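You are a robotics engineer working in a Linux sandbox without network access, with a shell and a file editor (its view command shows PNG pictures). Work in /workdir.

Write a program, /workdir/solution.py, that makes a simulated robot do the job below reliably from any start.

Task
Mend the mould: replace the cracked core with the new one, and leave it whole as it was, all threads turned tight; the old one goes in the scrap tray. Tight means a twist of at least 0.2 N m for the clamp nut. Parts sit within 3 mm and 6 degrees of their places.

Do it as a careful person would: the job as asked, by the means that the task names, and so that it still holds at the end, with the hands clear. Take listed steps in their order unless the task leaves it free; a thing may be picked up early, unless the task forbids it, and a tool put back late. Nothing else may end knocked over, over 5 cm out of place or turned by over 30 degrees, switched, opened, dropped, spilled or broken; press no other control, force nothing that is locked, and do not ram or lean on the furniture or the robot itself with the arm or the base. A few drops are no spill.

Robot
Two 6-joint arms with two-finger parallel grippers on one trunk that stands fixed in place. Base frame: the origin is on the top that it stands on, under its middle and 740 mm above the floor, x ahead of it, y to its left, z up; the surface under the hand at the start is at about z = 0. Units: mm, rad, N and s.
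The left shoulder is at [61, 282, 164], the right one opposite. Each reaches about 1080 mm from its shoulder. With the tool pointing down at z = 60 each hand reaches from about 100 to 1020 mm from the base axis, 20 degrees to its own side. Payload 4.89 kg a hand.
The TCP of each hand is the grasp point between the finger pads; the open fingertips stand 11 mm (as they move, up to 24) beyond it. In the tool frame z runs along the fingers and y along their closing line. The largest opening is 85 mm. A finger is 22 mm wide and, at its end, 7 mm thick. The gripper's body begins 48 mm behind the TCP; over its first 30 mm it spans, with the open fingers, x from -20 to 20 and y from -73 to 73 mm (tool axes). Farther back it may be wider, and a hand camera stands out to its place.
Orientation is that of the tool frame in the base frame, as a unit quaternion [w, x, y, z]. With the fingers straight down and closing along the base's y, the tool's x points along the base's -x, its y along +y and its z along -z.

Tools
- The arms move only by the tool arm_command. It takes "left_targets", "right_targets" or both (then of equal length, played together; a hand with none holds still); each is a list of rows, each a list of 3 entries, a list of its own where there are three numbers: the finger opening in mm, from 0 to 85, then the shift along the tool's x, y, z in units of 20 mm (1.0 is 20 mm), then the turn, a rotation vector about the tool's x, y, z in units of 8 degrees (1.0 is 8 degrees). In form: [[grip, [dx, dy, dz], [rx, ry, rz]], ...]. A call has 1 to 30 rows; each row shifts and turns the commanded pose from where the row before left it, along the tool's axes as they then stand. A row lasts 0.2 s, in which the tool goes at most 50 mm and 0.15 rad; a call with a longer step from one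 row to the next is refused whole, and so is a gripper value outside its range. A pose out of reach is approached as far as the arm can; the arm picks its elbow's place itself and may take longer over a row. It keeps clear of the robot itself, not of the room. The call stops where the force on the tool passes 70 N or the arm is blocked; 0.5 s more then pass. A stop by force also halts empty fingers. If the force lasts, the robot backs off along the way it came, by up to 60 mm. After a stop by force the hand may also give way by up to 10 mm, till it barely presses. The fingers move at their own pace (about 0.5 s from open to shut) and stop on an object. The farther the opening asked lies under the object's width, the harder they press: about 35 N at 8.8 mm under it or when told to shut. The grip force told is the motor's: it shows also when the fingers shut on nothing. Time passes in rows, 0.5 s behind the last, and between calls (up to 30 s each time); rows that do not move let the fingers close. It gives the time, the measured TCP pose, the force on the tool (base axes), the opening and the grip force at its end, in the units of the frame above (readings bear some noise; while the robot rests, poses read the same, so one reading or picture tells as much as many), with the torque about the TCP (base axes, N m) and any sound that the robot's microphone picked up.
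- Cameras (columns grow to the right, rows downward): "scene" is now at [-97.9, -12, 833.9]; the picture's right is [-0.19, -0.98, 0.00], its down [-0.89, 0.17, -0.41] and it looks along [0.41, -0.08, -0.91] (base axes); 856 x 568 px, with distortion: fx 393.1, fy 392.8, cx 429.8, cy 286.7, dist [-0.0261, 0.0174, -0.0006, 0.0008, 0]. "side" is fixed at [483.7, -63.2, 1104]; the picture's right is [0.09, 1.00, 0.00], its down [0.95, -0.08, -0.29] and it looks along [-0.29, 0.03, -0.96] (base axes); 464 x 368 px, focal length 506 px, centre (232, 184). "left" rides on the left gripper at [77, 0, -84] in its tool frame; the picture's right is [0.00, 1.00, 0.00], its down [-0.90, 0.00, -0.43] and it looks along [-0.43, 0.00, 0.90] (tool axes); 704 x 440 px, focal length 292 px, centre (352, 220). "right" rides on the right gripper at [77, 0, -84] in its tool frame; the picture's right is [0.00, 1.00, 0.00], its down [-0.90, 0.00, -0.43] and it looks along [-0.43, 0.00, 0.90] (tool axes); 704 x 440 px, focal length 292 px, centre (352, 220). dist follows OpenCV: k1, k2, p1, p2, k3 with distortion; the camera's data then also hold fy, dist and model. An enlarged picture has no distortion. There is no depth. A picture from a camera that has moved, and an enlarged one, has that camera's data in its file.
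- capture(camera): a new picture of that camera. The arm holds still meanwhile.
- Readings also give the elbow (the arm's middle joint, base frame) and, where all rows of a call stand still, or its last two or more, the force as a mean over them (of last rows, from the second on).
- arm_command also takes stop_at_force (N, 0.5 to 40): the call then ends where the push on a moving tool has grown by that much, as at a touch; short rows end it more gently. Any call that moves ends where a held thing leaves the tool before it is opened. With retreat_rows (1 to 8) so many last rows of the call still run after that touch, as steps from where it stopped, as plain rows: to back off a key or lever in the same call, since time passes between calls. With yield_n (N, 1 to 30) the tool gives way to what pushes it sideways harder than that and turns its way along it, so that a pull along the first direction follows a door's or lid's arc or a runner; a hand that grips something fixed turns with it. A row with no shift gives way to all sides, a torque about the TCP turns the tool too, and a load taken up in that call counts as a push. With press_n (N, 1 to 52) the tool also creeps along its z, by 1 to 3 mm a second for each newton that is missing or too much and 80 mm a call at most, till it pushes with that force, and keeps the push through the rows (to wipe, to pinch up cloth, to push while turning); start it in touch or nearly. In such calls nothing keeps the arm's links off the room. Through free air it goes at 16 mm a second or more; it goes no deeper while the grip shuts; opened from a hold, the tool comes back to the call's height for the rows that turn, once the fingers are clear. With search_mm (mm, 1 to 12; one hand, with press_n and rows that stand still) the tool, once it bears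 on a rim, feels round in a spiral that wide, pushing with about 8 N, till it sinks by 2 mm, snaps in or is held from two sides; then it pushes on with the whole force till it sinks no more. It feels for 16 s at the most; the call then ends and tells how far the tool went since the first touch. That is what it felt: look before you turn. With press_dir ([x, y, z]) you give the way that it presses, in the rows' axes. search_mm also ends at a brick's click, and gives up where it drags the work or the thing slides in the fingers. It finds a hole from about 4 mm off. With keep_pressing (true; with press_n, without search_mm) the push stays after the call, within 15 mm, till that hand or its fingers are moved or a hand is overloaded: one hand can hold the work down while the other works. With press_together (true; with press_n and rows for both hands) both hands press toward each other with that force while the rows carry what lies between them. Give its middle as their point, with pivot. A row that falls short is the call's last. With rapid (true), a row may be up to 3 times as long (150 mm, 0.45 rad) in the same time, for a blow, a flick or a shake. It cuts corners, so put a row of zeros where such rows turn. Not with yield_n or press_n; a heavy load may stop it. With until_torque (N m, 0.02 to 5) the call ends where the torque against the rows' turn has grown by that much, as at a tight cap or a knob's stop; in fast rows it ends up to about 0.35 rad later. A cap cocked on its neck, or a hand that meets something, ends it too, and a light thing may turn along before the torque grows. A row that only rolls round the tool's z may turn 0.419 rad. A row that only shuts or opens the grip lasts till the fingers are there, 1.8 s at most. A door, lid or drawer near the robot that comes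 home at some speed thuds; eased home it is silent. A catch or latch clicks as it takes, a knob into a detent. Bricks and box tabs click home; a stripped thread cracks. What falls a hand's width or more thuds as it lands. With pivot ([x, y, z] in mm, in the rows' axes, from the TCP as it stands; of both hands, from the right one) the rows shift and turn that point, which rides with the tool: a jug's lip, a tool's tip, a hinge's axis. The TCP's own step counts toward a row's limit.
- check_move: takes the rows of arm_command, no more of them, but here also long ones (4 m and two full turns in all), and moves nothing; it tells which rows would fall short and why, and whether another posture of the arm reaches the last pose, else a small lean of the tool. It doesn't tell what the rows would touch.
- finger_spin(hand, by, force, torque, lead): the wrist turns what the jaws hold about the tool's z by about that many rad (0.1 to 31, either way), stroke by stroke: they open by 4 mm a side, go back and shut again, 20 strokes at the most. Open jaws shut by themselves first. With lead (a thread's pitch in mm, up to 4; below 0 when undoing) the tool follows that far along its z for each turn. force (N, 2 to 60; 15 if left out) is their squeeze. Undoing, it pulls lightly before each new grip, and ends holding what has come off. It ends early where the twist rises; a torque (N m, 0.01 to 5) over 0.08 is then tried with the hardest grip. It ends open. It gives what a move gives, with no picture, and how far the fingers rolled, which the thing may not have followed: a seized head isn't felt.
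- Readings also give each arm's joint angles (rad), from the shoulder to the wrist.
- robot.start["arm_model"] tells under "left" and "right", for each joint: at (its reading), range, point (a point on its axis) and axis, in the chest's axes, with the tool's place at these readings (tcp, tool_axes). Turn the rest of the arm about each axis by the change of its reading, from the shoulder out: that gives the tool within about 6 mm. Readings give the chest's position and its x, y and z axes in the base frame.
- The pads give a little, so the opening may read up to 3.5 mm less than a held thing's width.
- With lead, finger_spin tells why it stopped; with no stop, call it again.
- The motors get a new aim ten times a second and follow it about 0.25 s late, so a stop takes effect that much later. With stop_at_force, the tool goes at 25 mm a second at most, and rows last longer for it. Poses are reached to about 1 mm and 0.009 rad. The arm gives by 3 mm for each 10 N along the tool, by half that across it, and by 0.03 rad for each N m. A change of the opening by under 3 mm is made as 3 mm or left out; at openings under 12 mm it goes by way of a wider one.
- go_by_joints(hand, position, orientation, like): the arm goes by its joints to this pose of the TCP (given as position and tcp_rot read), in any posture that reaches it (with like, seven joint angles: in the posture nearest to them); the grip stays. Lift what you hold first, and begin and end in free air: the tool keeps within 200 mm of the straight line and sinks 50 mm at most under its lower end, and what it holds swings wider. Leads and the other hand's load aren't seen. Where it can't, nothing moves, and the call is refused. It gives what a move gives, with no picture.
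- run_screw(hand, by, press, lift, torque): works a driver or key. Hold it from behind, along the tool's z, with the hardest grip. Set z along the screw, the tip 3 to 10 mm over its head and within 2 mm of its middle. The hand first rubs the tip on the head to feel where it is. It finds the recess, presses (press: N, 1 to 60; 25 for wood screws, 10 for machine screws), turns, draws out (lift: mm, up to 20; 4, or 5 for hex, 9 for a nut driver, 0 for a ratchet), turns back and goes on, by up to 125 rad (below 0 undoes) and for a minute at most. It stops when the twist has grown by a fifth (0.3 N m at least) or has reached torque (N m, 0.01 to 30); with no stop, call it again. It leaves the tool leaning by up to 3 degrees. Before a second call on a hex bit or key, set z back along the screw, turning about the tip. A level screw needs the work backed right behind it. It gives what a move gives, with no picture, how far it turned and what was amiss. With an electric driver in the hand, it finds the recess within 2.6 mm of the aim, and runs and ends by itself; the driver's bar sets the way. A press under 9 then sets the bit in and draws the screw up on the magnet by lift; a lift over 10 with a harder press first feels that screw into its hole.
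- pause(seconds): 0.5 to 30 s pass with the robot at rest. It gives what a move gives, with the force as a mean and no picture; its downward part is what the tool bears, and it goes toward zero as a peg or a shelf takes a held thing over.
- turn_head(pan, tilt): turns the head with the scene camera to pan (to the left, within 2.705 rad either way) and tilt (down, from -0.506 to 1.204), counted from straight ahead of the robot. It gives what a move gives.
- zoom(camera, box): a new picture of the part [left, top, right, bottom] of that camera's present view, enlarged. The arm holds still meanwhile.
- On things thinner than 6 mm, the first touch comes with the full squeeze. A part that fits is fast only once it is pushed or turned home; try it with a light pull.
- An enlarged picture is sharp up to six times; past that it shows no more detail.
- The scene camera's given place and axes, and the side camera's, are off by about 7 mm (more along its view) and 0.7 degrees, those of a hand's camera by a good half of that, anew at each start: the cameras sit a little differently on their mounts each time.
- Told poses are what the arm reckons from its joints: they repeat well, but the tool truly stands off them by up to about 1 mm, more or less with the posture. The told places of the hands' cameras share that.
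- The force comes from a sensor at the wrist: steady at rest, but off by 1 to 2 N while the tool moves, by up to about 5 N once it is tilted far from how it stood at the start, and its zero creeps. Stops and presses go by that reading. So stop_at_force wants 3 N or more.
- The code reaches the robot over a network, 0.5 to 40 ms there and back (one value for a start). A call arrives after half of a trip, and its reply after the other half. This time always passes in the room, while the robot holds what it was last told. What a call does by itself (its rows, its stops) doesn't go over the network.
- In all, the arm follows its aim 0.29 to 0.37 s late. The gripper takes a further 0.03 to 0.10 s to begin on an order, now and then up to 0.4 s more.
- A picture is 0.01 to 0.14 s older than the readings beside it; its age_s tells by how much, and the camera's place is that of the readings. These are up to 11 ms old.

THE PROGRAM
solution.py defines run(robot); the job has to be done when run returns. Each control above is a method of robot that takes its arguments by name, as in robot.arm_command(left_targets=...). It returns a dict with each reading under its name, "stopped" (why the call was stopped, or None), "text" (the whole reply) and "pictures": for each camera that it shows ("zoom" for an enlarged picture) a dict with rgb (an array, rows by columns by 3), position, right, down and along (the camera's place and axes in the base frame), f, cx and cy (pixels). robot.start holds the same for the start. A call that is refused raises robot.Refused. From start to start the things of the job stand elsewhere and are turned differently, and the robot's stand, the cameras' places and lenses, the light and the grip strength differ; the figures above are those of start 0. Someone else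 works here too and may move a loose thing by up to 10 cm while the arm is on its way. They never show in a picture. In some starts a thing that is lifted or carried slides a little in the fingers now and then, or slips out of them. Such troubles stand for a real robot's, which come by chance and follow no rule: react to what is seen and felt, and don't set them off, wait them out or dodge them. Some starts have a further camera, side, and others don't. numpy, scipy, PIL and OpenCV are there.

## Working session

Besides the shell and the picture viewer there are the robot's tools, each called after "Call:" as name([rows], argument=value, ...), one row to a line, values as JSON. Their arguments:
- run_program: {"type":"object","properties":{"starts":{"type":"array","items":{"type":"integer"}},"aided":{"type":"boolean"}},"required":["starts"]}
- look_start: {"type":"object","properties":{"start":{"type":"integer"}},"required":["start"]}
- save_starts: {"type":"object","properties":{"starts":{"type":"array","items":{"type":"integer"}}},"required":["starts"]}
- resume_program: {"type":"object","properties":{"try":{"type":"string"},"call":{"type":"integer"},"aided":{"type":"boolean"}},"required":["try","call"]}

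Start 0 reads:
t: 0.0
left_position: [660.0, 290.3, 306.4]
left_tcp_rot: [0.0, 0.0, 1.0, 0.0]
left_wrist_force: [0.0, 0.0, 0.0]
left_torque: [0.0, 0.0, 0.0]
left_opening: 85.1
left_grip_force: 0.1
left_joint angles: [-0.007, 0.257, 0.0, 1.382, 1.639, 1.571, -0.007]
left_elbow: [168.1, 413.9, 575.0]
right_position: [561.6, -233.4, 355.4]
right_tcp_rot: [0.0, 0.0, 1.0, 0.0]
right_wrist_force: [0.0, 0.0, 0.0]
right_torque: [0.0, 0.0, 0.0]
right_opening: 85.1
right_grip_force: 0.1
right_joint angles: [0.103, 0.061, 0.0, 1.487, 1.548, 1.571, 0.103]
right_elbow: [84.9, -410.1, 588.0]
chest position: [-0.1, 0.0, 164.1]
chest axes: [[1.0, 0.0, 0.0], [0.0, 1.0, 0.0], [0.0, 0.0, 1.0]]
head pan, tilt: [-0.19, 1.145]
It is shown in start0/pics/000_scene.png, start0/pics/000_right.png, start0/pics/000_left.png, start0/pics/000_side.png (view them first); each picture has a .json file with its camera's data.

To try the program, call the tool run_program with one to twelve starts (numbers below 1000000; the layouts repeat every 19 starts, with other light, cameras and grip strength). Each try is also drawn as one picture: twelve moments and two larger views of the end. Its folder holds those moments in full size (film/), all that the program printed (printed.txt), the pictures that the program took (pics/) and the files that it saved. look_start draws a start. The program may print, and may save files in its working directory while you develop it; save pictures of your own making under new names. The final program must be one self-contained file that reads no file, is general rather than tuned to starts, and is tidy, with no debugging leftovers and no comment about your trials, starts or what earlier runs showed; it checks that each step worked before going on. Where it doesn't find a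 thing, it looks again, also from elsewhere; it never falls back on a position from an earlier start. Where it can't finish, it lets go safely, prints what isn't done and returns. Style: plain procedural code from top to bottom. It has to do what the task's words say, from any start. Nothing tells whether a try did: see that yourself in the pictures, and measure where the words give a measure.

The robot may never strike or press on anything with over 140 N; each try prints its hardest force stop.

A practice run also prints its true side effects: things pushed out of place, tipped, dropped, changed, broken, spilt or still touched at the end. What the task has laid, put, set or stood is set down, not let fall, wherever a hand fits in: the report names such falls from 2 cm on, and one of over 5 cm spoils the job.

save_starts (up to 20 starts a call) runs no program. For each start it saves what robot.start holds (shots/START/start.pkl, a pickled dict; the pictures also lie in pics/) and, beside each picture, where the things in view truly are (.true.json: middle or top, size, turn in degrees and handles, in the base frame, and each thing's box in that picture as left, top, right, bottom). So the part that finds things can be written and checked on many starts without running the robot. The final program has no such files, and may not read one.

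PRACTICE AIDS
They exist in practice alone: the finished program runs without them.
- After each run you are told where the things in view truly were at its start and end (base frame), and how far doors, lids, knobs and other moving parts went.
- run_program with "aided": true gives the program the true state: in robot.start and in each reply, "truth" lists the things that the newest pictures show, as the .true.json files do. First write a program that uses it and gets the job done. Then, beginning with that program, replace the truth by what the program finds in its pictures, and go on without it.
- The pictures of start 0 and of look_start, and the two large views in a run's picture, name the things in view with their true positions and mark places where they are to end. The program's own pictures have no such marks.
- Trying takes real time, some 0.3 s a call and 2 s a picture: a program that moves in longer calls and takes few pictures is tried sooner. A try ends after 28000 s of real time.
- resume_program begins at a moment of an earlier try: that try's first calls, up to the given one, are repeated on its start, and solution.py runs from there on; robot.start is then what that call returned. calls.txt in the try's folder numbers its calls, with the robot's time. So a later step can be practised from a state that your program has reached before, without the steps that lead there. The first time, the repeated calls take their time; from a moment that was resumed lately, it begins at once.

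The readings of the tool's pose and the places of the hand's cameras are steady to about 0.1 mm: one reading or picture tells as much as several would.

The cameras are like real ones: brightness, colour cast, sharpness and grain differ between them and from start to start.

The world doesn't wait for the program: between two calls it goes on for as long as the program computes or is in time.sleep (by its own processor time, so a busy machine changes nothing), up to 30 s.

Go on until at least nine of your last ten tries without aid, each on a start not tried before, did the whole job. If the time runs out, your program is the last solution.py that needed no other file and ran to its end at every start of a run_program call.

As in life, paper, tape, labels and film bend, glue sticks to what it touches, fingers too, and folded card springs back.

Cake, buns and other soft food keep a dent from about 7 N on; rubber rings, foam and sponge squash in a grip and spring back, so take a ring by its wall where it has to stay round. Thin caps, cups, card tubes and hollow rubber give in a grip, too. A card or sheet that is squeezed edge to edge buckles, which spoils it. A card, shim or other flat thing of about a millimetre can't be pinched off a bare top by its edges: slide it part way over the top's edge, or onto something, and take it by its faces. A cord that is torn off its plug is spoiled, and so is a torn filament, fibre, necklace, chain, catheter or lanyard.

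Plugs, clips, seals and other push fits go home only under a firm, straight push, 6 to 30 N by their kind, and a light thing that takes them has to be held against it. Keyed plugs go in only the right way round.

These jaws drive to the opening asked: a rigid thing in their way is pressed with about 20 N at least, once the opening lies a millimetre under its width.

```bash
cd /workdir; ls -laR . | head -60; cat start0/pics/*.json; nproc; free -g; python3 -V
```

```text
.:
total 16
drwxr-xr-x  4 agent agent 4096 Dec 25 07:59 .
drwxr-xr-x 22 root  root  4096 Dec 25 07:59 ..
drwxr-xr-x  2 agent agent 4096 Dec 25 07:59 pics
drwxr-xr-x  3 agent agent 4096 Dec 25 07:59 start0

./pics:
total 8
drwxr-xr-x 2 agent agent 4096 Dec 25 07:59 .
drwxr-xr-x 4 agent agent 4096 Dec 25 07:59 ..

./start0:
total 12
drwxr-xr-x 3 agent agent 4096 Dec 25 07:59 .
drwxr-xr-x 4 agent agent 4096 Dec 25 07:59 ..
drwxr-xr-x 2 agent agent 4096 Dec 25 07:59 pics

./start0/pics:
total 1500
drwxr-xr-x 2 agent agent   4096 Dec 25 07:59 .
drwxr-xr-x 3 agent agent   4096 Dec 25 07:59 ..
-rw-r--r-- 1 agent agent    191 Jan  1  1970 000_left.json
-rw-r--r-- 1 agent agent 328132 Jan  1  1970 000_left.png
-rw-r--r-- 1 agent agent    190 Jan  1  1970 000_right.json
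-rw-r--r-- 1 agent agent 353118 Jan  1  1970 000_right.png
-rw-r--r-- 1 agent agent    275 Jan  1  1970 000_scene.json
-rw-r--r-- 1 agent agent 559248 Jan  1  1970 000_scene.png
-rw-r--r-- 1 agent agent    194 Jan  1  1970 000_side.json
-rw-r--r-- 1 agent agent 258619 Jan  1  1970 000_side.png
{"position": [582.9, 290.6, 391.1], "right": [-0.001, 1.0, 0.0008], "down": [0.9025, 0.0006, 0.4306], "along": [0.4306, 0.0012, -0.9025], "f": 292.3, "cx": 352.0, "cy": 220.0, "age_s": 0.026}{"position": [485.0, -233.3, 440.1], "right": [-0.0006, 1.0, 0.0013], "down": [0.9025, 0.0, 0.4306], "along": [0.4306, 0.0014, -0.9025], "f": 292.3, "cx": 352.0, "cy": 220.0, "age_s": 0.022}{"position": [-97.9, -12.0, 833.9], "right": [-0.1892, -0.9819, 0.0], "down": [-0.8944, 0.1723, -0.4127], "along": [0.4052, -0.0781, -0.9109], "f": 393.1, "cx": 429.8, "cy": 286.7, "fy": 392.8, "dist": [-0.0261, 0.0174, -0.0006, 0.0008, 0], "model": "radial", "age_s": 0.044}{"position": [483.7, -63.2, 1104.0], "right": [0.0874, 0.9962, 0.0], "down": [0.9521, -0.0835, -0.2943], "along": [-0.2932, 0.0257, -0.9557], "f": 505.5, "cx": 232.0, "cy": 184.0, "age_s": 0.07}2
               total        used        free      shared  buff/cache   available
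Mem:               3           0           3           0           0           3
Swap:              0           0           0
Python 3.13.15
```

View /workdir/start0/pics/000_scene.png

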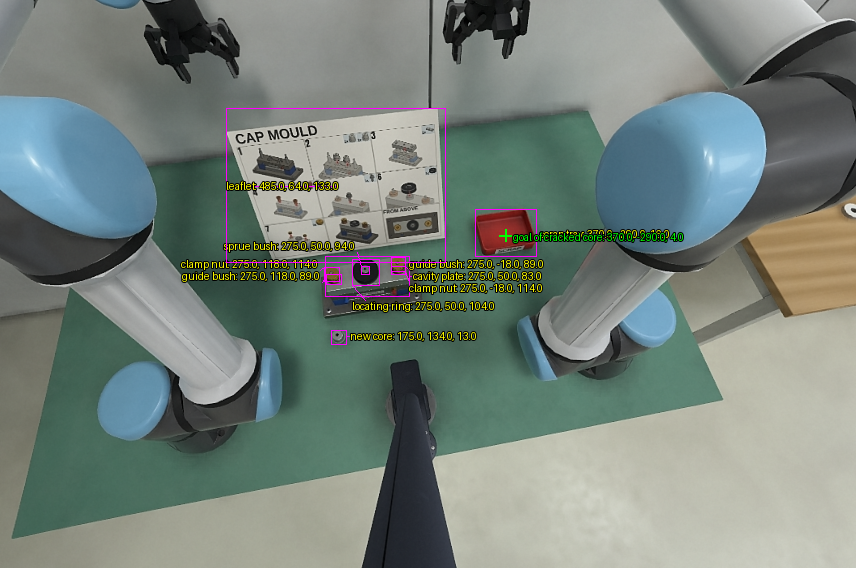

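View /workdir/start0/pics/000_right.png

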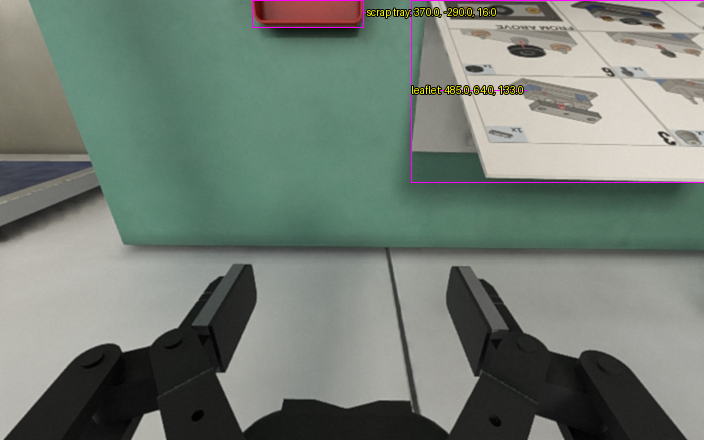

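View /workdir/start0/pics/000_left.png

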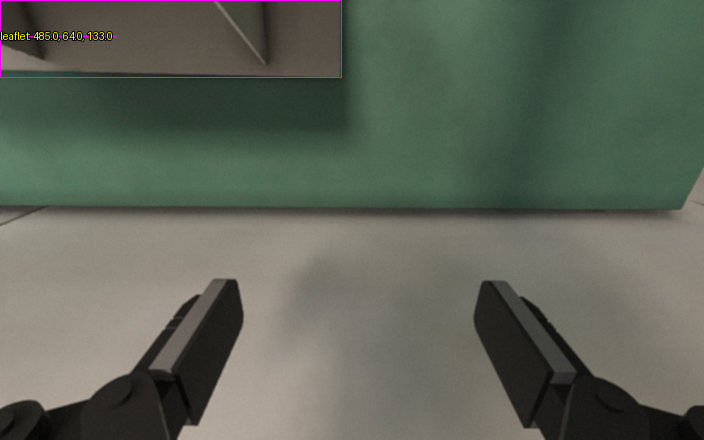

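View /workdir/start0/pics/000_side.png

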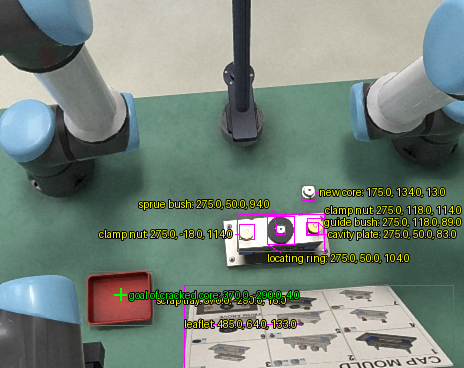

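Call:
save_starts(starts=[0,1,2,3,4,5,6,7,8,9,10,11,12,13,14,15,16,17,18])

```text
shots/0: start.pkl, pics/000_scene.true.json, pics/000_right.true.json, pics/000_left.true.json, pics/000_side.true.json
shots/1: start.pkl, pics/000_scene.true.json, pics/000_right.true.json, pics/000_left.true.json, pics/000_side.true.json
shots/2: start.pkl, pics/000_scene.true.json, pics/000_right.true.json, pics/000_left.true.json, pics/000_side.true.json
shots/3: start.pkl, pics/000_scene.true.json, pics/000_right.true.json, pics/000_left.true.json, pics/000_side.true.json
shots/4: start.pkl, pics/000_scene.true.json, pics/000_right.true.json, pics/000_left.true.json, pics/000_side.true.json
shots/5: start.pkl, pics/000_scene.true.json, pics/000_right.true.json, pics/000_left.true.json, pics/000_side.true.json
shots/6: start.pkl, pics/000_scene.true.json, pics/000_right.true.json, pics/000_left.true.json, pics/000_side.true.json
shots/7: start.pkl, pics/000_scene.true.json, pics/000_right.true.json, pics/000_left.true.json, pics/000_side.true.json
shots/8: start.pkl, pics/000_scene.true.json, pics/000_right.true.json, pics/000_left.true.json, pics/000_side.true.json
shots/9: start.pkl, pics/000_scene.true.json, pics/000_right.true.json, pics/000_left.true.json, pics/000_side.true.json
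shots/10: start.pkl, pics/000_scene.true.json, pics/000_right.true.json, pics/000_left.true.json, pics/000_side.true.json
shots/11: start.pkl, pics/000_scene.true.json, pics/000_right.true.json, pics/000_left.true.json, pics/000_side.true.json
shots/12: start.pkl, pics/000_scene.true.json, pics/000_right.true.json, pics/000_left.true.json, pics/000_side.true.json
shots/13: start.pkl, pics/000_scene.true.json, pics/000_right.true.json, pics/000_left.true.json, pics/000_side.true.json
shots/14: start.pkl, pics/000_scene.true.json, pics/000_right.true.json, pics/000_left.true.json, pics/000_side.true.json
shots/15: start.pkl, pics/000_scene.true.json, pics/000_right.true.json, pics/000_left.true.json, pics/000_side.true.json
shots/16: start.pkl, pics/000_scene.true.json, pics/000_right.true.json, pics/000_left.true.json, pics/000_side.true.json
shots/17: start.pkl, pics/000_scene.true.json, pics/000_right.true.json, pics/000_left.true.json, pics/000_side.true.json
shots/18: start.pkl, pics/000_scene.true.json, pics/000_right.true.json, pics/000_left.true.json, pics/000_side.true.json
```

```bash
cd /workdir; cat > solution.py <<'EOF'
import numpy as np
from PIL import Image
def run(robot):
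    print({k:(v if k!='pictures' else list(v)) for k,v in robot.start.items()})
    for i,box in enumerate([[225,105,450,255],[230,130,310,200],[300,125,380,195],[365,115,445,185],[245,175,325,235],[305,170,385,230],[370,160,450,220],[255,205,335,265],[310,200,390,260],[372,195,452,255],[310,245,430,325],[320,322,360,352]]):
        r=robot.zoom(camera='scene',box=box)
        print(r['text'])
        print({k:(v if k!='rgb' else v.shape) for k,v in r['pictures']['zoom'].items()})
EOF
```

```text
(no output)
```

Call:
run_program(starts=[0], aided=true)

```text
start 0: the program ran to its end; ended at 1 s after 12 calls; force stops 0; side effects: none; picture: runs/002_start0/film.png
truly, at the start (base frame, mm): new core middle [175.0, 134.0, 13.0], turned -77.0 degrees; cavity plate middle [275.0, 50.0, 83.0], turned -90.0 degrees; sprue bush middle [275.0, 50.0, 94.0], turned -90.0 degrees; locating ring middle [275.0, 50.0, 104.0], turned -90.0 degrees; guide bush middle [275.0, 118.0, 89.0], turned -90.0 degrees; guide bush middle [275.0, -18.0, 89.0], turned -90.0 degrees; clamp nut middle [275.0, 118.0, 114.0], turned -90.0 degrees; clamp nut middle [275.0, -18.0, 114.0], turned -90.0 degrees; scrap tray top [370.0, -290.0, 4.0], turned -90.0 degrees; leaflet middle [485.0, 64.0, 133.0], turned -91.0 degrees; scrap tray middle [370.0, -290.0, 16.0], turned -90.0 degrees
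truly, at the end (base frame, mm): new core middle [175.0, 134.0, 13.0], turned -77.0 degrees; cavity plate middle [275.0, 50.0, 83.0], turned -90.0 degrees; sprue bush middle [275.0, 50.0, 94.0], turned -90.0 degrees; locating ring middle [275.0, 50.0, 104.0], turned -90.0 degrees; guide bush middle [275.0, 118.0, 89.0], turned -90.0 degrees; guide bush middle [275.0, -18.0, 89.0], turned -90.0 degrees; clamp nut middle [275.0, 118.0, 114.0], turned -90.0 degrees; clamp nut middle [275.0, -18.0, 114.0], turned -90.0 degrees; scrap tray top [370.0, -290.0, 4.0], turned -90.0 degrees; leaflet middle [485.0, 64.0, 133.0], turned -91.0 degrees; scrap tray middle [370.0, -290.0, 16.0], turned -90.0 degrees
 -0.9109]), 'f': 3159.8, 'cx': 628.9, 'cy': 1387.5, 'age_s': 0.034, 'rgb': (569, 856, 3)}
9.38 times; it has an f, cx and cy of its own
{'position': array([-97.9, -12. , 833.9]), 'right': array([-0.1892, -0.9819,  0.    ]), 'down': array([-0.8944,  0.1723, -0.4127]), 'along': array([ 0.4052, -0.0781, -0.9109]), 'f': 3687.1, 'cx': 1793.7, 'cy': 1055.1, 'age_s': 0.028, 'rgb': (569, 856, 3)}
9.39 times; it has an f, cx and cy of its own
{'position': array([-97.9, -12. , 833.9]), 'right': array([-0.1892, -0.9819,  0.    ]), 'down': array([-0.8944,  0.1723, -0.4127]), 'along': array([ 0.4052, -0.0781, -0.9109]), 'f': 3692.1, 'cx': 1227.8, 'cy': 1101.8, 'age_s': 0.034, 'rgb': (569, 856, 3)}
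9.42 times; it has an f, cx and cy of its own
{'position': array([-97.9, -12. , 833.9]), 'right': array([-0.1892, -0.9819,  0.    ]), 'down': array([-0.8944,  0.1723, -0.4127]), 'along': array([ 0.4053, -0.0781, -0.9109]), 'f': 3702.1, 'cx': 615.4, 'cy': 1197.7, 'age_s': 0.051, 'rgb': (569, 856, 3)}
9.42 times; it has an f, cx and cy of its own
{'position': array([-97.9, -12. , 833.9]), 'right': array([-0.1892, -0.9819,  0.    ]), 'down': array([-0.8944,  0.1723, -0.4127]), 'along': array([ 0.4053, -0.0781, -0.9109]), 'f': 3702.1, 'cx': 1703.7, 'cy': 773.6, 'age_s': 0.034, 'rgb': (569, 856, 3)}
9.43 times; it has an f, cx and cy of its own
{'position': array([-97.9, -12. , 833.9]), 'right': array([-0.1892, -0.9819,  0.    ]), 'down': array([-0.8944,  0.1723, -0.4127]), 'along': array([ 0.4052, -0.0781, -0.9109]), 'f': 3707.1, 'cx': 1182.6, 'cy': 820.8, 'age_s': 0.051, 'rgb': (569, 856, 3)}
9.44 times; it has an f, cx and cy of its own
{'position': array([-97.9, -12. , 833.9]), 'right': array([-0.1892, -0.9819,  0.    ]), 'down': array([-0.8944,  0.1723, -0.4127]), 'along': array([ 0.4053, -0.0781, -0.9109]), 'f': 3712.1, 'cx': 596.6, 'cy': 868.1, 'age_s': 0.034, 'rgb': (569, 856, 3)}
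7.08 times; it has an f, cx and cy of its own
{'position': array([-97.9, -12. , 833.9]), 'right': array([-0.1892, -0.9819,  0.    ]), 'down': array([-0.8944,  0.1723, -0.4127]), 'along': array([ 0.4052, -0.0781, -0.9109]), 'f': 2781.3, 'cx': 852.7, 'cy': 296.0, 'age_s': 0.051, 'rgb': (569, 856, 3)}
15.66 times; it has an f, cx and cy of its own
{'position': array([-97.9, -12. , 833.9]), 'right': array([-0.1892, -0.9819,  0.    ]), 'down': array([-0.8944,  0.1723, -0.4127]), 'along': array([ 0.4052, -0.0781, -0.9109]), 'f': 6156.3, 'cx': 1838.4, 'cy': -506.7, 'age_s': 0.024, 'rgb': (569, 856, 3)}
```

```bash
cd /workdir; ls -R runs | head -80; head -c 6000 runs/002_start0/printed.txt; cat shots/0/pics/000_scene.true.json
```

```text
runs:
002_start0

runs/002_start0:
calls.txt
film
film.png
pics
printed.txt
solution.py

runs/002_start0/film:
00_0s.png
01_0s.png
02_0s.png
03_0s.png
04_0s.png
05_0s.png
06_1s.png
07_1s.png
08_1s.png
09_1s.png
10_1s.png
11_1s.png

runs/002_start0/pics:
000_left.json
000_left.png
000_right.json
000_right.png
000_scene.json
000_scene.png
000_side.json
000_side.png
001_zoom.json
001_zoom.png
002_zoom.json
002_zoom.png
003_zoom.json
003_zoom.png
004_zoom.json
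004_zoom.png
005_zoom.json
005_zoom.png
006_zoom.json
006_zoom.png
007_zoom.json
007_zoom.png
008_zoom.json
008_zoom.png
009_zoom.json
009_zoom.png
010_zoom.json
010_zoom.png
011_zoom.json
011_zoom.png
012_zoom.json
012_zoom.png
{'stopped': None, 'text': 't: 0.0\nleft_position: [660.0, 290.3, 306.4]\nleft_tcp_rot: [0.0, 0.0, 1.0, 0.0]\nleft_wrist_force: [0.0, 0.0, 0.0]\nleft_torque: [0.0, 0.0, 0.0]\nleft_opening: 85.1\nleft_grip_force: 0.1\nleft_joint angles: [-0.007, 0.257, 0.0, 1.382, 1.639, 1.571, -0.007]\nleft_elbow: [168.1, 413.9, 575.0]\nright_position: [561.6, -233.4, 355.4]\nright_tcp_rot: [0.0, 0.0, 1.0, 0.0]\nright_wrist_force: [0.0, 0.0, 0.0]\nright_torque: [0.0, 0.0, 0.0]\nright_opening: 85.1\nright_grip_force: 0.1\nright_joint angles: [0.103, 0.061, 0.0, 1.487, 1.548, 1.571, 0.103]\nright_elbow: [84.9, -410.1, 588.0]\nchest position: [-0.1, 0.0, 164.1]\nchest axes: [[1.0, 0.0, 0.0], [0.0, 1.0, 0.0], [0.0, 0.0, 1.0]]\nhead pan, tilt: [-0.19, 1.145]', 't': 0.0, 'left_position': [660.0, 290.3, 306.4], 'left_tcp_rot': [0.0, 0.0, 1.0, 0.0], 'left_wrist_force': [0.0, 0.0, 0.0], 'left_torque': [0.0, 0.0, 0.0], 'left_opening': 85.1, 'left_grip_force': 0.1, 'left_joint angles': [-0.007, 0.257, 0.0, 1.382, 1.639, 1.571, -0.007], 'left_elbow': [168.1, 413.9, 575.0], 'right_position': [561.6, -233.4, 355.4], 'right_tcp_rot': [0.0, 0.0, 1.0, 0.0], 'right_wrist_force': [0.0, 0.0, 0.0], 'right_torque': [0.0, 0.0, 0.0], 'right_opening': 85.1, 'right_grip_force': 0.1, 'right_joint angles': [0.103, 0.061, 0.0, 1.487, 1.548, 1.571, 0.103], 'right_elbow': [84.9, -410.1, 588.0], 'chest position': [-0.1, 0.0, 164.1], 'chest axes': [[1.0, 0.0, 0.0], [0.0, 1.0, 0.0], [0.0, 0.0, 1.0]], 'head pan, tilt': [-0.19, 1.145], 'truth': [{'name': 'new core', 'centre': [175.0, 134.0, 13.0], 'size':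 [30.0, 30.0, 26.0], 'yaw': -77.0, 'tilt': 0, 'foot_top_z': [0.0, 26.0]}, {'name': 'cavity plate', 'centre': [275.0, 50.0, 83.0], 'size': [170.0, 56.0, 26.0], 'yaw': -90.0, 'tilt': 0, 'foot_top_z': [70.0, 96.0]}, {'name': 'sprue bush', 'centre': [275.0, 50.0, 94.0], 'size': [26.0, 26.0, 45.0], 'yaw': -90.0, 'tilt': 0, 'foot_top_z': [71.0, 116.0]}, {'name': 'locating ring', 'centre': [275.0, 50.0, 104.0], 'size': [54.0, 54.0, 15.0], 'yaw': -90.0, 'tilt': 0, 'foot_top_z': [96.0, 111.0]}, {'name': 'guide bush', 'centre': [275.0, 118.0, 89.0], 'size': [29.0, 29.0, 34.0], 'yaw': -90.0, 'tilt': 0, 'foot_top_z': [72.0, 106.0]}, {'name': 'guide bush', 'centre': [275.0, -18.0, 89.0], 'size': [29.0, 29.0, 34.0], 'yaw': -90.0, 'tilt': 0, 'foot_top_z': [72.0, 106.0]}, {'name': 'clamp nut', 'centre': [275.0, 118.0, 114.0], 'size': [28.0, 28.0, 15.0], 'yaw': -90.0, 'tilt': 0, 'foot_top_z': [106.0, 121.0]}, {'name': 'clamp nut', 'centre': [275.0, -18.0, 114.0], 'size': [28.0, 28.0, 15.0], 'yaw': -90.0, 'tilt': 0, 'foot_top_z': [106.0, 121.0]}, {'name': 'scrap tray', 'top': [370.0, -290.0, 4.0], 'size': [124.0, 94.0], 'yaw': -90.0}, {'name': 'leaflet', 'centre': [485.0, 64.0, 133.0], 'size': [420.0, 193.0, 265.0], 'yaw': -91.0, 'tilt': 0, 'foot_top_z': [0.0, 265.0]}, {'name': 'scrap tray', 'centre': [370.0, -290.0, 16.0], 'size': [130.0, 100.0, 32.0], 'yaw': -90.0, 'tilt': 0, 'foot_top_z': [0.0, 32.0]}], 'pictures': ['scene', 'right', 'left', 'side'], 'arm_model': {'left': {'at': [-0.00716, 0.25639, 0.0, 1.38265, 1.63956, 1.57062, -0.00698], 'range': [[-2.96706, 2.96706], [-1.65806, 1.95477], [0.0, 0.0], [0.03491, 2.86234], [-1.15192, 4.76475], [-2.96706, 2.96706], [-3.05433, 3.05433]], 'point': [[60.0, 420.0, 0.0], [61.0, 282.0, 0.0], [61.0, 282.0, 0.0], [167.8, 413.8, 411.1], [558.9,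 416.6, 384.4], [559.8, 289.6, 384.4], [659.9, 290.3, 284.4]], 'axis': [[0.0, 0.0, -1.0], [-0.0071, 1.0, 0.0], [0.0, 0.0, 0.0], [-0.0071, 1.0, 0.0], [0.0071, -1.0, 0.0], [1.0, 0.0071, 0.0005], [-0.0005, 0.0001, 1.0]], 'slides': [False, False, False, False, False, False, False], 'tcp': [659.9, 290.2, 142.4], 'tool_axes': [[-1.0, -0.0002, -0.0005], [-0.0002, 1.0, -0.0001], [0.0005, -0.0001, -1.0]]}, 'right': {'at': [0.10297, 0.06126, 0.0, 1.48615, 1.54811, 1.57045, 0.10332], 'range': [[-2.96706, 2.96706], [-1.65806, 1.95477], [0.0, 0.0], [0.03491, 2.86234], [-1.15192, 4.76475], [-2.96706, 2.96706], [-3.05433, 3.05433]], 'point': [[60.0, -420.0, 0.0], [45.8, -282.7, 0.0], [45.8, -282.7, 0.0], [85.2, -410.4, 424.2], [475.0, -370.1, 433.4], [461.9, -243.8, 433.4], [561.5, -233.5, 333.5]], 'axis': [[0.0, 0.0, 1.0], [-0.1027, 0.9947, 0.0], [0.0, 0.0, 0.0], [-0.1027, 0.9947, 0.0], [0.1027, -0.9947, 0.0], [-0.9947, -0.1027, -0.0007], [0.0006, 0.0004, -1.0]], 'slides': [False, False, False, False, False, False, False], 'tcp': [561.6, -233.4, 191.4], 'tool_axes': [[-1.0, 0.0005, -0.0006], [0.0005, 1.0, 0.0004], [0.0006, 0.0004, -1.0]]}}}
3.75 times; it has an f, cx and cy of its own
{'position': array([-97.9, -12. , 833.9]), 'right': array([-0.1892, -0.9819,  0.    ]), 'down': array([-0.8944,  0.1723, -0.4127]), 'along': array([ 0.4053, -0.0781, -0.9109]), 'f': 1473.6, 'cx': 777.6, 'cy': 687.4, 'age_s': 0.051, 'rgb': (569, 856, 3)}
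8.01 times; it has an f, cx and cy of its own
{'position': array([-97.9, -12. , 833.9]), 'right': array([-0.1892, -0.9819,  0.    ]), 'down': array([-0.8944,  0.1723, -0.4127]), 'along': array([ 0.4052, -0.0781, -0.9109]), 'f': 3148.9, 'cx': 1716.9, 'cy': 1265.7, 'age_s': 0.034, 'rgb': (569, 856, 3)}
8.03 times; it has an f, cx and cy of its own
{'position': array([-97.9, -12. , 833.9]), 'right': array([-0.1892, -0.9819,  0.    ]), 'down': array([-0.8944,  0.1723, -0.4127]), 'along': array([ 0.4052, -0.0781, -0.9109]), 'f': 3156.2, 'cx': 1152.9, 'cy': 1306.7, 'age_s': 0.051, 'rgb': (569, 856, 3)}
8.04 times; it has an f, cx and cy of its own
{'position': array([-97.9, -12. , 833.9]), 'right': array([-0.1892, -0.9819,  0.    ]), 'down': array([-0.8944,  0.1723, -0.4127]), 'along': array([ 0.4053, -0.0781, -0.9109]), 'f': 3159.8, 'cx': 628.9, 'cy': 1387.5, 'age_s': 0.034, 'rgb': (569, 856, 3)}
9.38 times; it has an f, cx and cy of its own
{'position': array([-97.9, -12. , 833.9]), 'right': array([-0.1892, -0.9819,  0.    ]), 'down': array([-0.8944,  0.1723, -0.4127]), 'along': array([ 0.4052, -0.0781, -0.9109]), 'f': 3687.1, 'cx': 1793.7, 'cy': 1055.1, 'age_s':{"time_s": 0.0, "things": [{"name": "new core", "centre": [175.0, 134.0, 13.0], "size": [30.0, 30.0, 26.0], "yaw": -77.0, "tilt": 0, "foot_top_z": [0.0, 26.0], "box": [331, 330, 346, 344]}, {"name": "cavity plate", "centre": [275.0, 50.0, 83.0], "size": [170.0, 56.0, 26.0], "yaw": -90.0, "tilt": 0, "foot_top_z": [70.0, 96.0], "box": [325, 256, 409, 296]}, {"name": "sprue bush", "centre": [275.0, 50.0, 94.0], "size": [26.0, 26.0, 45.0], "yaw": -90.0, "tilt": 0, "foot_top_z": [71.0, 116.0], "box": [361, 266, 369, 274]}, {"name": "locating ring", "centre": [275.0, 50.0, 104.0], "size": [54.0, 54.0, 15.0], "yaw": -90.0,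 "tilt": 0, "foot_top_z": [96.0, 111.0], "box": [352, 259, 379, 285]}, {"name": "guide bush", "centre": [275.0, 118.0, 89.0], "size": [29.0, 29.0, 34.0], "yaw": -90.0, "tilt": 0, "foot_top_z": [72.0, 106.0], "box": [326, 274, 341, 284]}, {"name": "guide bush", "centre": [275.0, -18.0, 89.0], "size": [29.0, 29.0, 34.0], "yaw": -90.0, "tilt": 0, "foot_top_z": [72.0, 106.0], "box": [391, 266, 405, 274]}, {"name": "clamp nut", "centre": [275.0, 118.0, 114.0], "size": [28.0, 28.0, 15.0], "yaw": -90.0, "tilt": 0, "foot_top_z": [106.0, 121.0], "box": [324, 267, 339, 281]}, {"name": "clamp nut", "centre": [275.0, -18.0, 114.0], "size": [28.0, 28.0, 15.0], "yaw": -90.0, "tilt": 0, "foot_top_z": [106.0, 121.0], "box": [391, 257, 405, 271]}, {"name": "scrap tray", "top": [370.0, -290.0, 4.0], "size": [124.0, 94.0], "yaw": -90.0}, {"name": "leaflet", "centre": [485.0, 64.0, 133.0], "size": [420.0, 193.0, 265.0], "yaw": -91.0, "tilt": 0, "foot_top_z": [0.0, 265.0], "box": [226, 108, 445, 262]}, {"name": "scrap tray", "centre": [370.0, -290.0, 16.0], "size": [130.0, 100.0, 32.0], "yaw": -90.0, "tilt": 0, "foot_top_z": [0.0, 32.0], "box": [475, 209, 536, 256]}]}
```

View /workdir/runs/002_start0/pics/001_zoom.png

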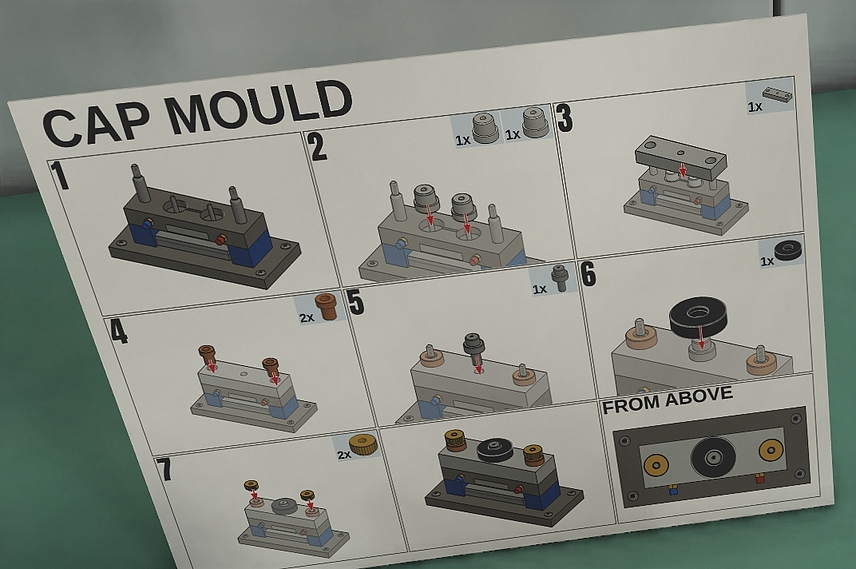

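View /workdir/runs/002_start0/pics/011_zoom.png

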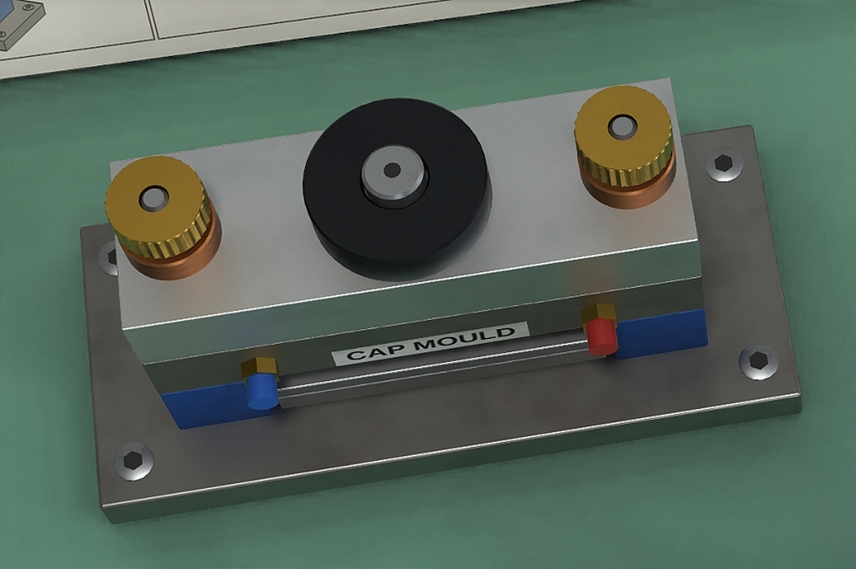

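View /workdir/runs/002_start0/pics/012_zoom.png

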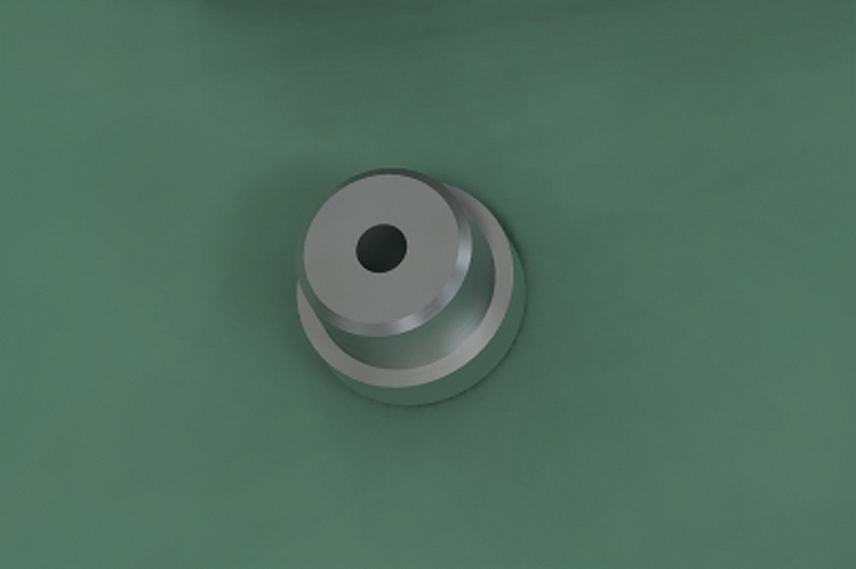

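```bash
cd /workdir; python3 -c "
from PIL import Image
ims=[Image.open(f'runs/002_start0/pics/{i:03d}_zoom.png') for i in range(2,11)]
for n,g in enumerate([[0,1,2,3],[4,5,6,7]]):
    W=Image.new('RGB',(856*2,569*2))
    for k,i in enumerate(g): W.paste(ims[i],((k%2)*856,(k//2)*569))
    W.save(f'pics/leaf{n}.png')
"
python3 - <<'EOF'
import pickle,json,glob
for s in range(19):
    d=pickle.load(open(f'/workdir/shots/{s}/start.pkl','rb'))
    t=json.load(open(f'/workdir/shots/{s}/pics/000_scene.true.json'))
    print(s, list(d['pictures']), d['left_position'], d['right_position'], d['head pan, tilt'], d['chest position'], d['pictures']['scene']['position'], d['pictures']['scene']['f'],d['pictures']['left']['f'],d['pictures']['left']['rgb'].shape,d['pictures']['scene']['rgb'].shape)
    for x in t['things']:
        if x['name'] in('new core','cavity plate','leaflet','scrap tray') and 'centre' in x: print('    ',x['name'],x['centre'],x['size'],x['yaw'],x['foot_top_z'])
    print('    ',[x['name'] for x in t['things']])
EOF
```

```text
0 ['scene', 'right', 'left', 'side'] [660.0, 290.3, 306.4] [561.6, -233.4, 355.4] [-0.19, 1.145] [-0.1, 0.0, 164.1] [-97.9 -12.  833.9] 393.1 292.3 (440, 704, 3) (568, 856, 3)
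     new core [175.0, 134.0, 13.0] [30.0, 30.0, 26.0] -77.0 [0.0, 26.0]
     cavity plate [275.0, 50.0, 83.0] [170.0, 56.0, 26.0] -90.0 [70.0, 96.0]
     leaflet [485.0, 64.0, 133.0] [420.0, 193.0, 265.0] -91.0 [0.0, 265.0]
     scrap tray [370.0, -290.0, 16.0] [130.0, 100.0, 32.0] -90.0 [0.0, 32.0]
     ['new core', 'cavity plate', 'sprue bush', 'locating ring', 'guide bush', 'guide bush', 'clamp nut', 'clamp nut', 'scrap tray', 'leaflet', 'scrap tray']
1 ['scene', 'right', 'left', 'side'] [503.0, 533.0, 349.8] [559.5, -44.0, 325.8] [0.061, 1.168] [0.2, 0.0, 163.9] [-98.6   3.7 832.5] 409.0 292.3 (440, 704, 3) (568, 856, 3)
     new core [185.0, -29.0, 13.0] [30.0, 30.0, 26.0] 56.0 [0.0, 26.0]
     cavity plate [225.0, 150.0, 83.0] [170.0, 56.0, 26.0] -90.0 [70.0, 96.0]
     leaflet [504.0, 282.0, 133.0] [420.0, 193.0, 265.0] -69.0 [0.0, 265.0]
     scrap tray [320.0, -190.0, 16.0] [130.0, 100.0, 32.0] -90.0 [0.0, 32.0]
     ['new core', 'cavity plate', 'sprue bush', 'locating ring', 'guide bush', 'guide bush', 'clamp nut', 'clamp nut', 'scrap tray', 'leaflet', 'scrap tray']
2 ['scene', 'right', 'left', 'side'] [466.5, 386.1, 306.7] [463.1, -103.6, 373.7] [-0.281, 1.197] [0.1, -0.1, 164.0] [-103.2  -16.4  830.7] 346.1 292.3 (440, 704, 3) (568, 856, 3)
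     new core [300.0, -24.0, 13.0] [30.0, 30.0, 26.0] 33.0 [0.0, 26.0]
     cavity plate [225.0, 100.0, 83.0] [170.0, 56.0, 26.0] -90.0 [70.0, 96.0]
     leaflet [541.0, -5.0, 133.0] [420.0, 193.0, 265.0] -100.0 [0.0, 265.0]
     ['new core', 'cavity plate', 'sprue bush', 'locating ring', 'guide bush', 'guide bush', 'clamp nut', 'clamp nut', 'scrap tray', 'leaflet']
3 ['scene', 'right', 'left', 'side'] [428.1, 362.0, 376.7] [386.7, -35.2, 383.5] [0.052, 1.1] [0.1, -0.1, 163.8] [-93.2   3.5 836.9] 345.9 292.3 (440, 704, 3) (568, 856, 3)
     new core [330.0, 45.0, 13.0] [30.0, 30.0, 26.0] -173.0 [0.0, 26.0]
     cavity plate [225.0, 150.0, 83.0] [170.0, 56.0, 26.0] -90.0 [70.0, 96.0]
     leaflet [503.0, 143.0, 133.0] [420.0, 193.0, 265.0] -96.0 [0.0, 265.0]
     scrap tray [202.0, -184.0, 16.0] [130.0, 100.0, 32.0] 99.0 [0.0, 32.0]
     ['new core', 'cavity plate', 'sprue bush', 'locating ring', 'guide bush', 'guide bush', 'clamp nut', 'clamp nut', 'scrap tray', 'leaflet', 'scrap tray']
4 ['scene', 'right', 'left', 'side'] [532.7, 527.9, 368.1] [471.7, -53.5, 395.4] [-0.072, 1.183] [-0.1, 0.1, 163.9] [-100.    -4.3  831.5] 373.9 292.3 (440, 704, 3) (568, 856, 3)
     new core [128.0, 123.0, 13.0] [30.0, 30.0, 26.0] -170.0 [0.0, 26.0]
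     cavity plate [275.0, 150.0, 83.0] [170.0, 56.0, 26.0] -90.0 [70.0, 96.0]
     leaflet [508.0, 65.0, 133.0] [420.0, 193.0, 265.0] -90.0 [0.0, 265.0]
     scrap tray [312.0, -139.0, 16.0] [130.0, 100.0, 32.0] 81.0 [0.0, 32.0]
     ['new core', 'cavity plate', 'sprue bush', 'locating ring', 'guide bush', 'guide bush', 'clamp nut', 'clamp nut', 'scrap tray', 'leaflet', 'scrap tray']
5 ['scene', 'right', 'left', 'side'] [512.9, 281.6, 349.1] [467.7, 80.5, 349.3] [0.159, 1.052] [-0.1, 0.2, 164.0] [-90.5  11.1 840.1] 439.2 292.3 (440, 704, 3) (568, 856, 3)
     new core [89.0, -23.0, 13.0] [30.0, 30.0, 26.0] -44.0 [0.0, 26.0]
     cavity plate [175.0, 200.0, 83.0] [170.0, 56.0, 26.0] -90.0 [70.0, 96.0]
     leaflet [390.0, 317.0, 133.0] [420.0, 193.0, 265.0] -82.0 [0.0, 265.0]
     ['new core', 'cavity plate', 'sprue bush', 'locating ring', 'guide bush', 'guide bush', 'clamp nut', 'clamp nut', 'scrap tray', 'leaflet']
6 ['scene', 'right', 'left', 'side'] [474.4, 299.9, 402.8] [533.4, -172.7, 331.7] [-0.456, 1.031] [-0.0, 0.0, 163.9] [-95.5 -31.7 841.6] 380.6 292.3 (440, 704, 3) (568, 856, 3)
     new core [351.0, -70.0, 13.0] [30.0, 30.0, 26.0] 16.0 [0.0, 26.0]
     cavity plate [325.0, 100.0, 83.0] [170.0, 56.0, 26.0] -90.0 [70.0, 96.0]
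     leaflet [562.0, 33.0, 133.0] [420.0, 193.0, 265.0] -95.0 [0.0, 265.0]
     scrap tray [250.0, -215.0, 16.0] [130.0, 100.0, 32.0] 30.0 [0.0, 32.0]
     ['new core', 'cavity plate', 'sprue bush', 'locating ring', 'guide bush', 'guide bush', 'clamp nut', 'clamp nut', 'scrap tray', 'leaflet', 'scrap tray']
7 ['scene', 'right', 'left', 'side'] [439.2, 424.8, 397.5] [513.2, -282.0, 272.4] [-0.093, 1.077] [-0.0, 0.1, 163.8] [-91.7  -6.3 838.4] 361.6 292.3 (440, 704, 3) (568, 856, 3)
     new core [192.0, -5.0, 13.0] [30.0, 30.0, 26.0] 42.0 [0.0, 26.0]
     cavity plate [175.0, 150.0, 83.0] [170.0, 56.0, 26.0] -90.0 [70.0, 96.0]
     scrap tray [270.0, -190.0, 16.0] [130.0, 100.0, 32.0] -90.0 [0.0, 32.0]
     ['new core', 'cavity plate', 'sprue bush', 'locating ring', 'guide bush', 'guide bush', 'clamp nut', 'clamp nut', 'scrap tray', 'scrap tray']
8 ['scene', 'right', 'left', 'side'] [460.5, 320.3, 381.3] [554.9, -86.4, 358.6] [0.094, 1.199] [0.1, 0.2, 164.0] [-101.4    5.5  830.6] 334.9 292.3 (440, 704, 3) (568, 856, 3)
     new core [94.0, -24.0, 13.0] [30.0, 30.0, 26.0] -168.0 [0.0, 26.0]
     cavity plate [275.0, 100.0, 83.0] [170.0, 56.0, 26.0] -90.0 [70.0, 96.0]
     leaflet [472.0, 210.0, 133.0] [420.0, 193.0, 265.0] -88.0 [0.0, 265.0]
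     scrap tray [308.0, -115.0, 16.0] [130.0, 100.0, 32.0] 44.0 [0.0, 32.0]
     ['new core', 'cavity plate', 'sprue bush', 'locating ring', 'guide bush', 'guide bush', 'clamp nut', 'clamp nut', 'scrap tray', 'leaflet', 'scrap tray']
9 ['scene', 'right', 'left', 'side'] [569.2, 222.5, 315.6] [625.9, -252.3, 319.9] [-0.093, 1.1] [-0.1, 0.0, 164.1] [-93.5  -6.1 836.8] 433.4 292.3 (440, 704, 3) (568, 856, 3)
     new core [277.0, -237.0, 13.0] [30.0, 30.0, 26.0] -9.0 [0.0, 26.0]
     cavity plate [275.0, 50.0, 83.0] [170.0, 56.0, 26.0] -90.0 [70.0, 96.0]
     leaflet [581.0, 110.0, 133.0] [420.0, 193.0, 265.0] -98.0 [0.0, 265.0]
     ['new core', 'cavity plate', 'sprue bush', 'locating ring', 'guide bush', 'guide bush', 'clamp nut', 'clamp nut', 'scrap tray', 'leaflet']
10 ['scene', 'right', 'left', 'side'] [540.9, 573.4, 376.6] [474.0, 24.6, 409.2] [0.14, 1.018] [-0.1, 0.0, 164.0] [-87.8  10.1 842.6] 359.0 292.3 (440, 704, 3) (568, 856, 3)
     new core [173.0, 45.0, 13.0] [30.0, 30.0, 26.0] 154.0 [0.0, 26.0]
     cavity plate [225.0, 200.0, 83.0] [170.0, 56.0, 26.0] -90.0 [70.0, 96.0]
     leaflet [433.0, 312.0, 133.0] [420.0, 193.0, 265.0] -97.0 [0.0, 265.0]
     ['new core', 'cavity plate', 'sprue bush', 'locating ring', 'guide bush', 'guide bush', 'clamp nut', 'clamp nut', 'scrap tray', 'leaflet']
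11 ['scene', 'right', 'left', 'side'] [519.7, 211.2, 387.0] [527.5, -190.9, 359.0] [0.12, 1.068] [0.0, 0.2, 163.9] [-91.3   8.3 839.1] 335.2 292.3 (440, 704, 3) (568, 856, 3)
     new core [429.0, 90.0, 13.0] [30.0, 30.0, 26.0] -27.0 [0.0, 26.0]
     cavity plate [325.0, 50.0, 83.0] [170.0, 56.0, 26.0] -90.0 [70.0, 96.0]
     leaflet [645.0, 42.0, 133.0] [420.0, 193.0, 265.0] -85.0 [0.0, 265.0]
     scrap tray [406.0, -130.0, 16.0] [130.0, 100.0, 32.0] -36.0 [0.0, 32.0]
     ['new core', 'cavity plate', 'sprue bush', 'locating ring', 'guide bush', 'guide bush', 'clamp nut', 'clamp nut', 'scrap tray', 'leaflet', 'scrap tray']
12 ['scene', 'right', 'left', 'side'] [490.4, 272.1, 400.6] [548.5, -118.1, 322.9] [-0.297, 1.086] [0.1, -0.0, 164.0] [-95.1 -19.8 837.8] 429.3 292.3 (440, 704, 3) (568, 856, 3)
     new core [182.0, -70.0, 13.0] [30.0, 30.0, 26.0] 76.0 [0.0, 26.0]
     cavity plate [225.0, 100.0, 83.0] [170.0, 56.0, 26.0] -90.0 [70.0, 96.0]
     leaflet [519.0, 128.0, 133.0] [420.0, 193.0, 265.0] -78.0 [0.0, 265.0]
     ['new core', 'cavity plate', 'sprue bush', 'locating ring', 'guide bush', 'guide bush', 'clamp nut', 'clamp nut', 'scrap tray', 'leaflet']
13 ['scene', 'right', 'left', 'side'] [560.0, 515.3, 337.1] [475.3, 1.8, 384.9] [0.134, 1.115] [-0.0, -0.2, 163.9] [-94.9   8.8 835.8] 335.1 292.3 (440, 704, 3) (568, 856, 3)
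     new core [285.0, -40.0, 13.0] [30.0, 30.0, 26.0] 121.0 [0.0, 26.0]
     cavity plate [275.0, 150.0, 83.0] [170.0, 56.0, 26.0] -90.0 [70.0, 96.0]
     leaflet [457.0, 108.0, 133.0] [420.0, 193.0, 265.0] -88.0 [0.0, 265.0]
     scrap tray [370.0, -190.0, 16.0] [130.0, 100.0, 32.0] -90.0 [0.0, 32.0]
     ['new core', 'cavity plate', 'sprue bush', 'locating ring', 'guide bush', 'guide bush', 'clamp nut', 'clamp nut', 'scrap tray', 'leaflet', 'scrap tray']
14 ['scene', 'right', 'left', 'side'] [468.7, 307.9, 347.6] [555.1, -80.1, 311.5] [0.005, 1.196] [0.1, -0.1, 164.0] [-1.008e+02  3.000e-01  8.309e+02] 366.9 292.3 (440, 704, 3) (568, 856, 3)
     new core [157.0, -116.0, 13.0] [30.0, 30.0, 26.0] 86.0 [0.0, 26.0]
     cavity plate [175.0, 100.0, 83.0] [170.0, 56.0, 26.0] -90.0 [70.0, 96.0]
     leaflet [473.0, 101.0, 133.0] [420.0, 193.0, 265.0] -102.0 [0.0, 265.0]
     scrap tray [270.0, -240.0, 16.0] [130.0, 100.0, 32.0] -90.0 [0.0, 32.0]
     ['new core', 'cavity plate', 'sprue bush', 'locating ring', 'guide bush', 'guide bush', 'clamp nut', 'clamp nut', 'scrap tray', 'leaflet', 'scrap tray']
15 ['scene', 'right', 'left', 'side'] [416.7, 536.8, 406.2] [386.2, 42.8, 348.3] [0.127, 0.99] [0.2, -0.1, 163.9] [-85.8   9.5 844.7] 334.2 292.3 (440, 704, 3) (568, 856, 3)
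     new core [122.0, 13.0, 13.0] [30.0, 30.0, 26.0] -61.0 [0.0, 26.0]
     cavity plate [175.0, 150.0, 83.0] [170.0, 56.0, 26.0] -90.0 [70.0, 96.0]
     leaflet [481.0, 34.0, 133.0] [420.0, 193.0, 265.0] -95.0 [0.0, 265.0]
     scrap tray [270.0, -190.0, 16.0] [130.0, 100.0, 32.0] -90.0 [0.0, 32.0]
     ['new core', 'cavity plate', 'sprue bush', 'locating ring', 'guide bush', 'guide bush', 'clamp nut', 'clamp nut', 'scrap tray', 'leaflet', 'scrap tray']
16 ['scene', 'right', 'left', 'side'] [455.9, 133.8, 394.3] [538.7, -250.8, 352.5] [-0.333, 1.077] [-0.1, -0.1, 163.8] [-95.3 -22.4 838.4] 425.2 292.3 (440, 704, 3) (568, 856, 3)
     new core [291.0, 88.0, 13.0] [30.0, 30.0, 26.0] 149.0 [0.0, 26.0]
     cavity plate [225.0, 50.0, 83.0] [170.0, 56.0, 26.0] -90.0 [70.0, 96.0]
     leaflet [487.0, 68.0, 133.0] [420.0, 193.0, 265.0] -81.0 [0.0, 265.0]
     scrap tray [320.0, -290.0, 16.0] [130.0, 100.0, 32.0] -90.0 [0.0, 32.0]
     ['new core', 'cavity plate', 'sprue bush', 'locating ring', 'guide bush', 'guide bush', 'clamp nut', 'clamp nut', 'scrap tray', 'leaflet', 'scrap tray']
17 ['scene', 'right', 'left', 'side'] [510.5, 233.2, 328.7] [516.7, -217.4, 339.5] [-0.403, 1.251] [0.1, -0.1, 164.0] [-109.9  -21.4  827.6] 435.6 292.3 (440, 704, 3) (568, 856, 3)
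     new core [98.0, 37.0, 13.0] [30.0, 30.0, 26.0] 116.0 [0.0, 26.0]
     cavity plate [175.0, 50.0, 83.0] [170.0, 56.0, 26.0] -90.0 [70.0, 96.0]
     leaflet [484.0, 67.0, 133.0] [420.0, 193.0, 265.0] -77.0 [0.0, 265.0]
     ['new core', 'cavity plate', 'sprue bush', 'locating ring', 'guide bush', 'guide bush', 'clamp nut', 'clamp nut', 'scrap tray', 'leaflet']
18 ['scene', 'right', 'left', 'side'] [555.8, 439.1, 304.4] [560.9, -30.3, 325.2] [-0.126, 1.136] [0.1, -0.0, 163.9] [-96.5  -8.1 834.5] 400.2 292.3 (440, 704, 3) (568, 856, 3)
     new core [226.0, -123.0, 13.0] [30.0, 30.0, 26.0] 173.0 [0.0, 26.0]
     cavity plate [225.0, 150.0, 83.0] [170.0, 56.0, 26.0] -90.0 [70.0, 96.0]
     leaflet [504.0, 272.0, 133.0] [420.0, 193.0, 265.0] -106.0 [0.0, 265.0]
     scrap tray [320.0, -190.0, 16.0] [130.0, 100.0, 32.0] -90.0 [0.0, 32.0]
     ['new core', 'cavity plate', 'sprue bush', 'locating ring', 'guide bush', 'guide bush', 'clamp nut', 'clamp nut', 'scrap tray', 'leaflet', 'scrap tray']
```

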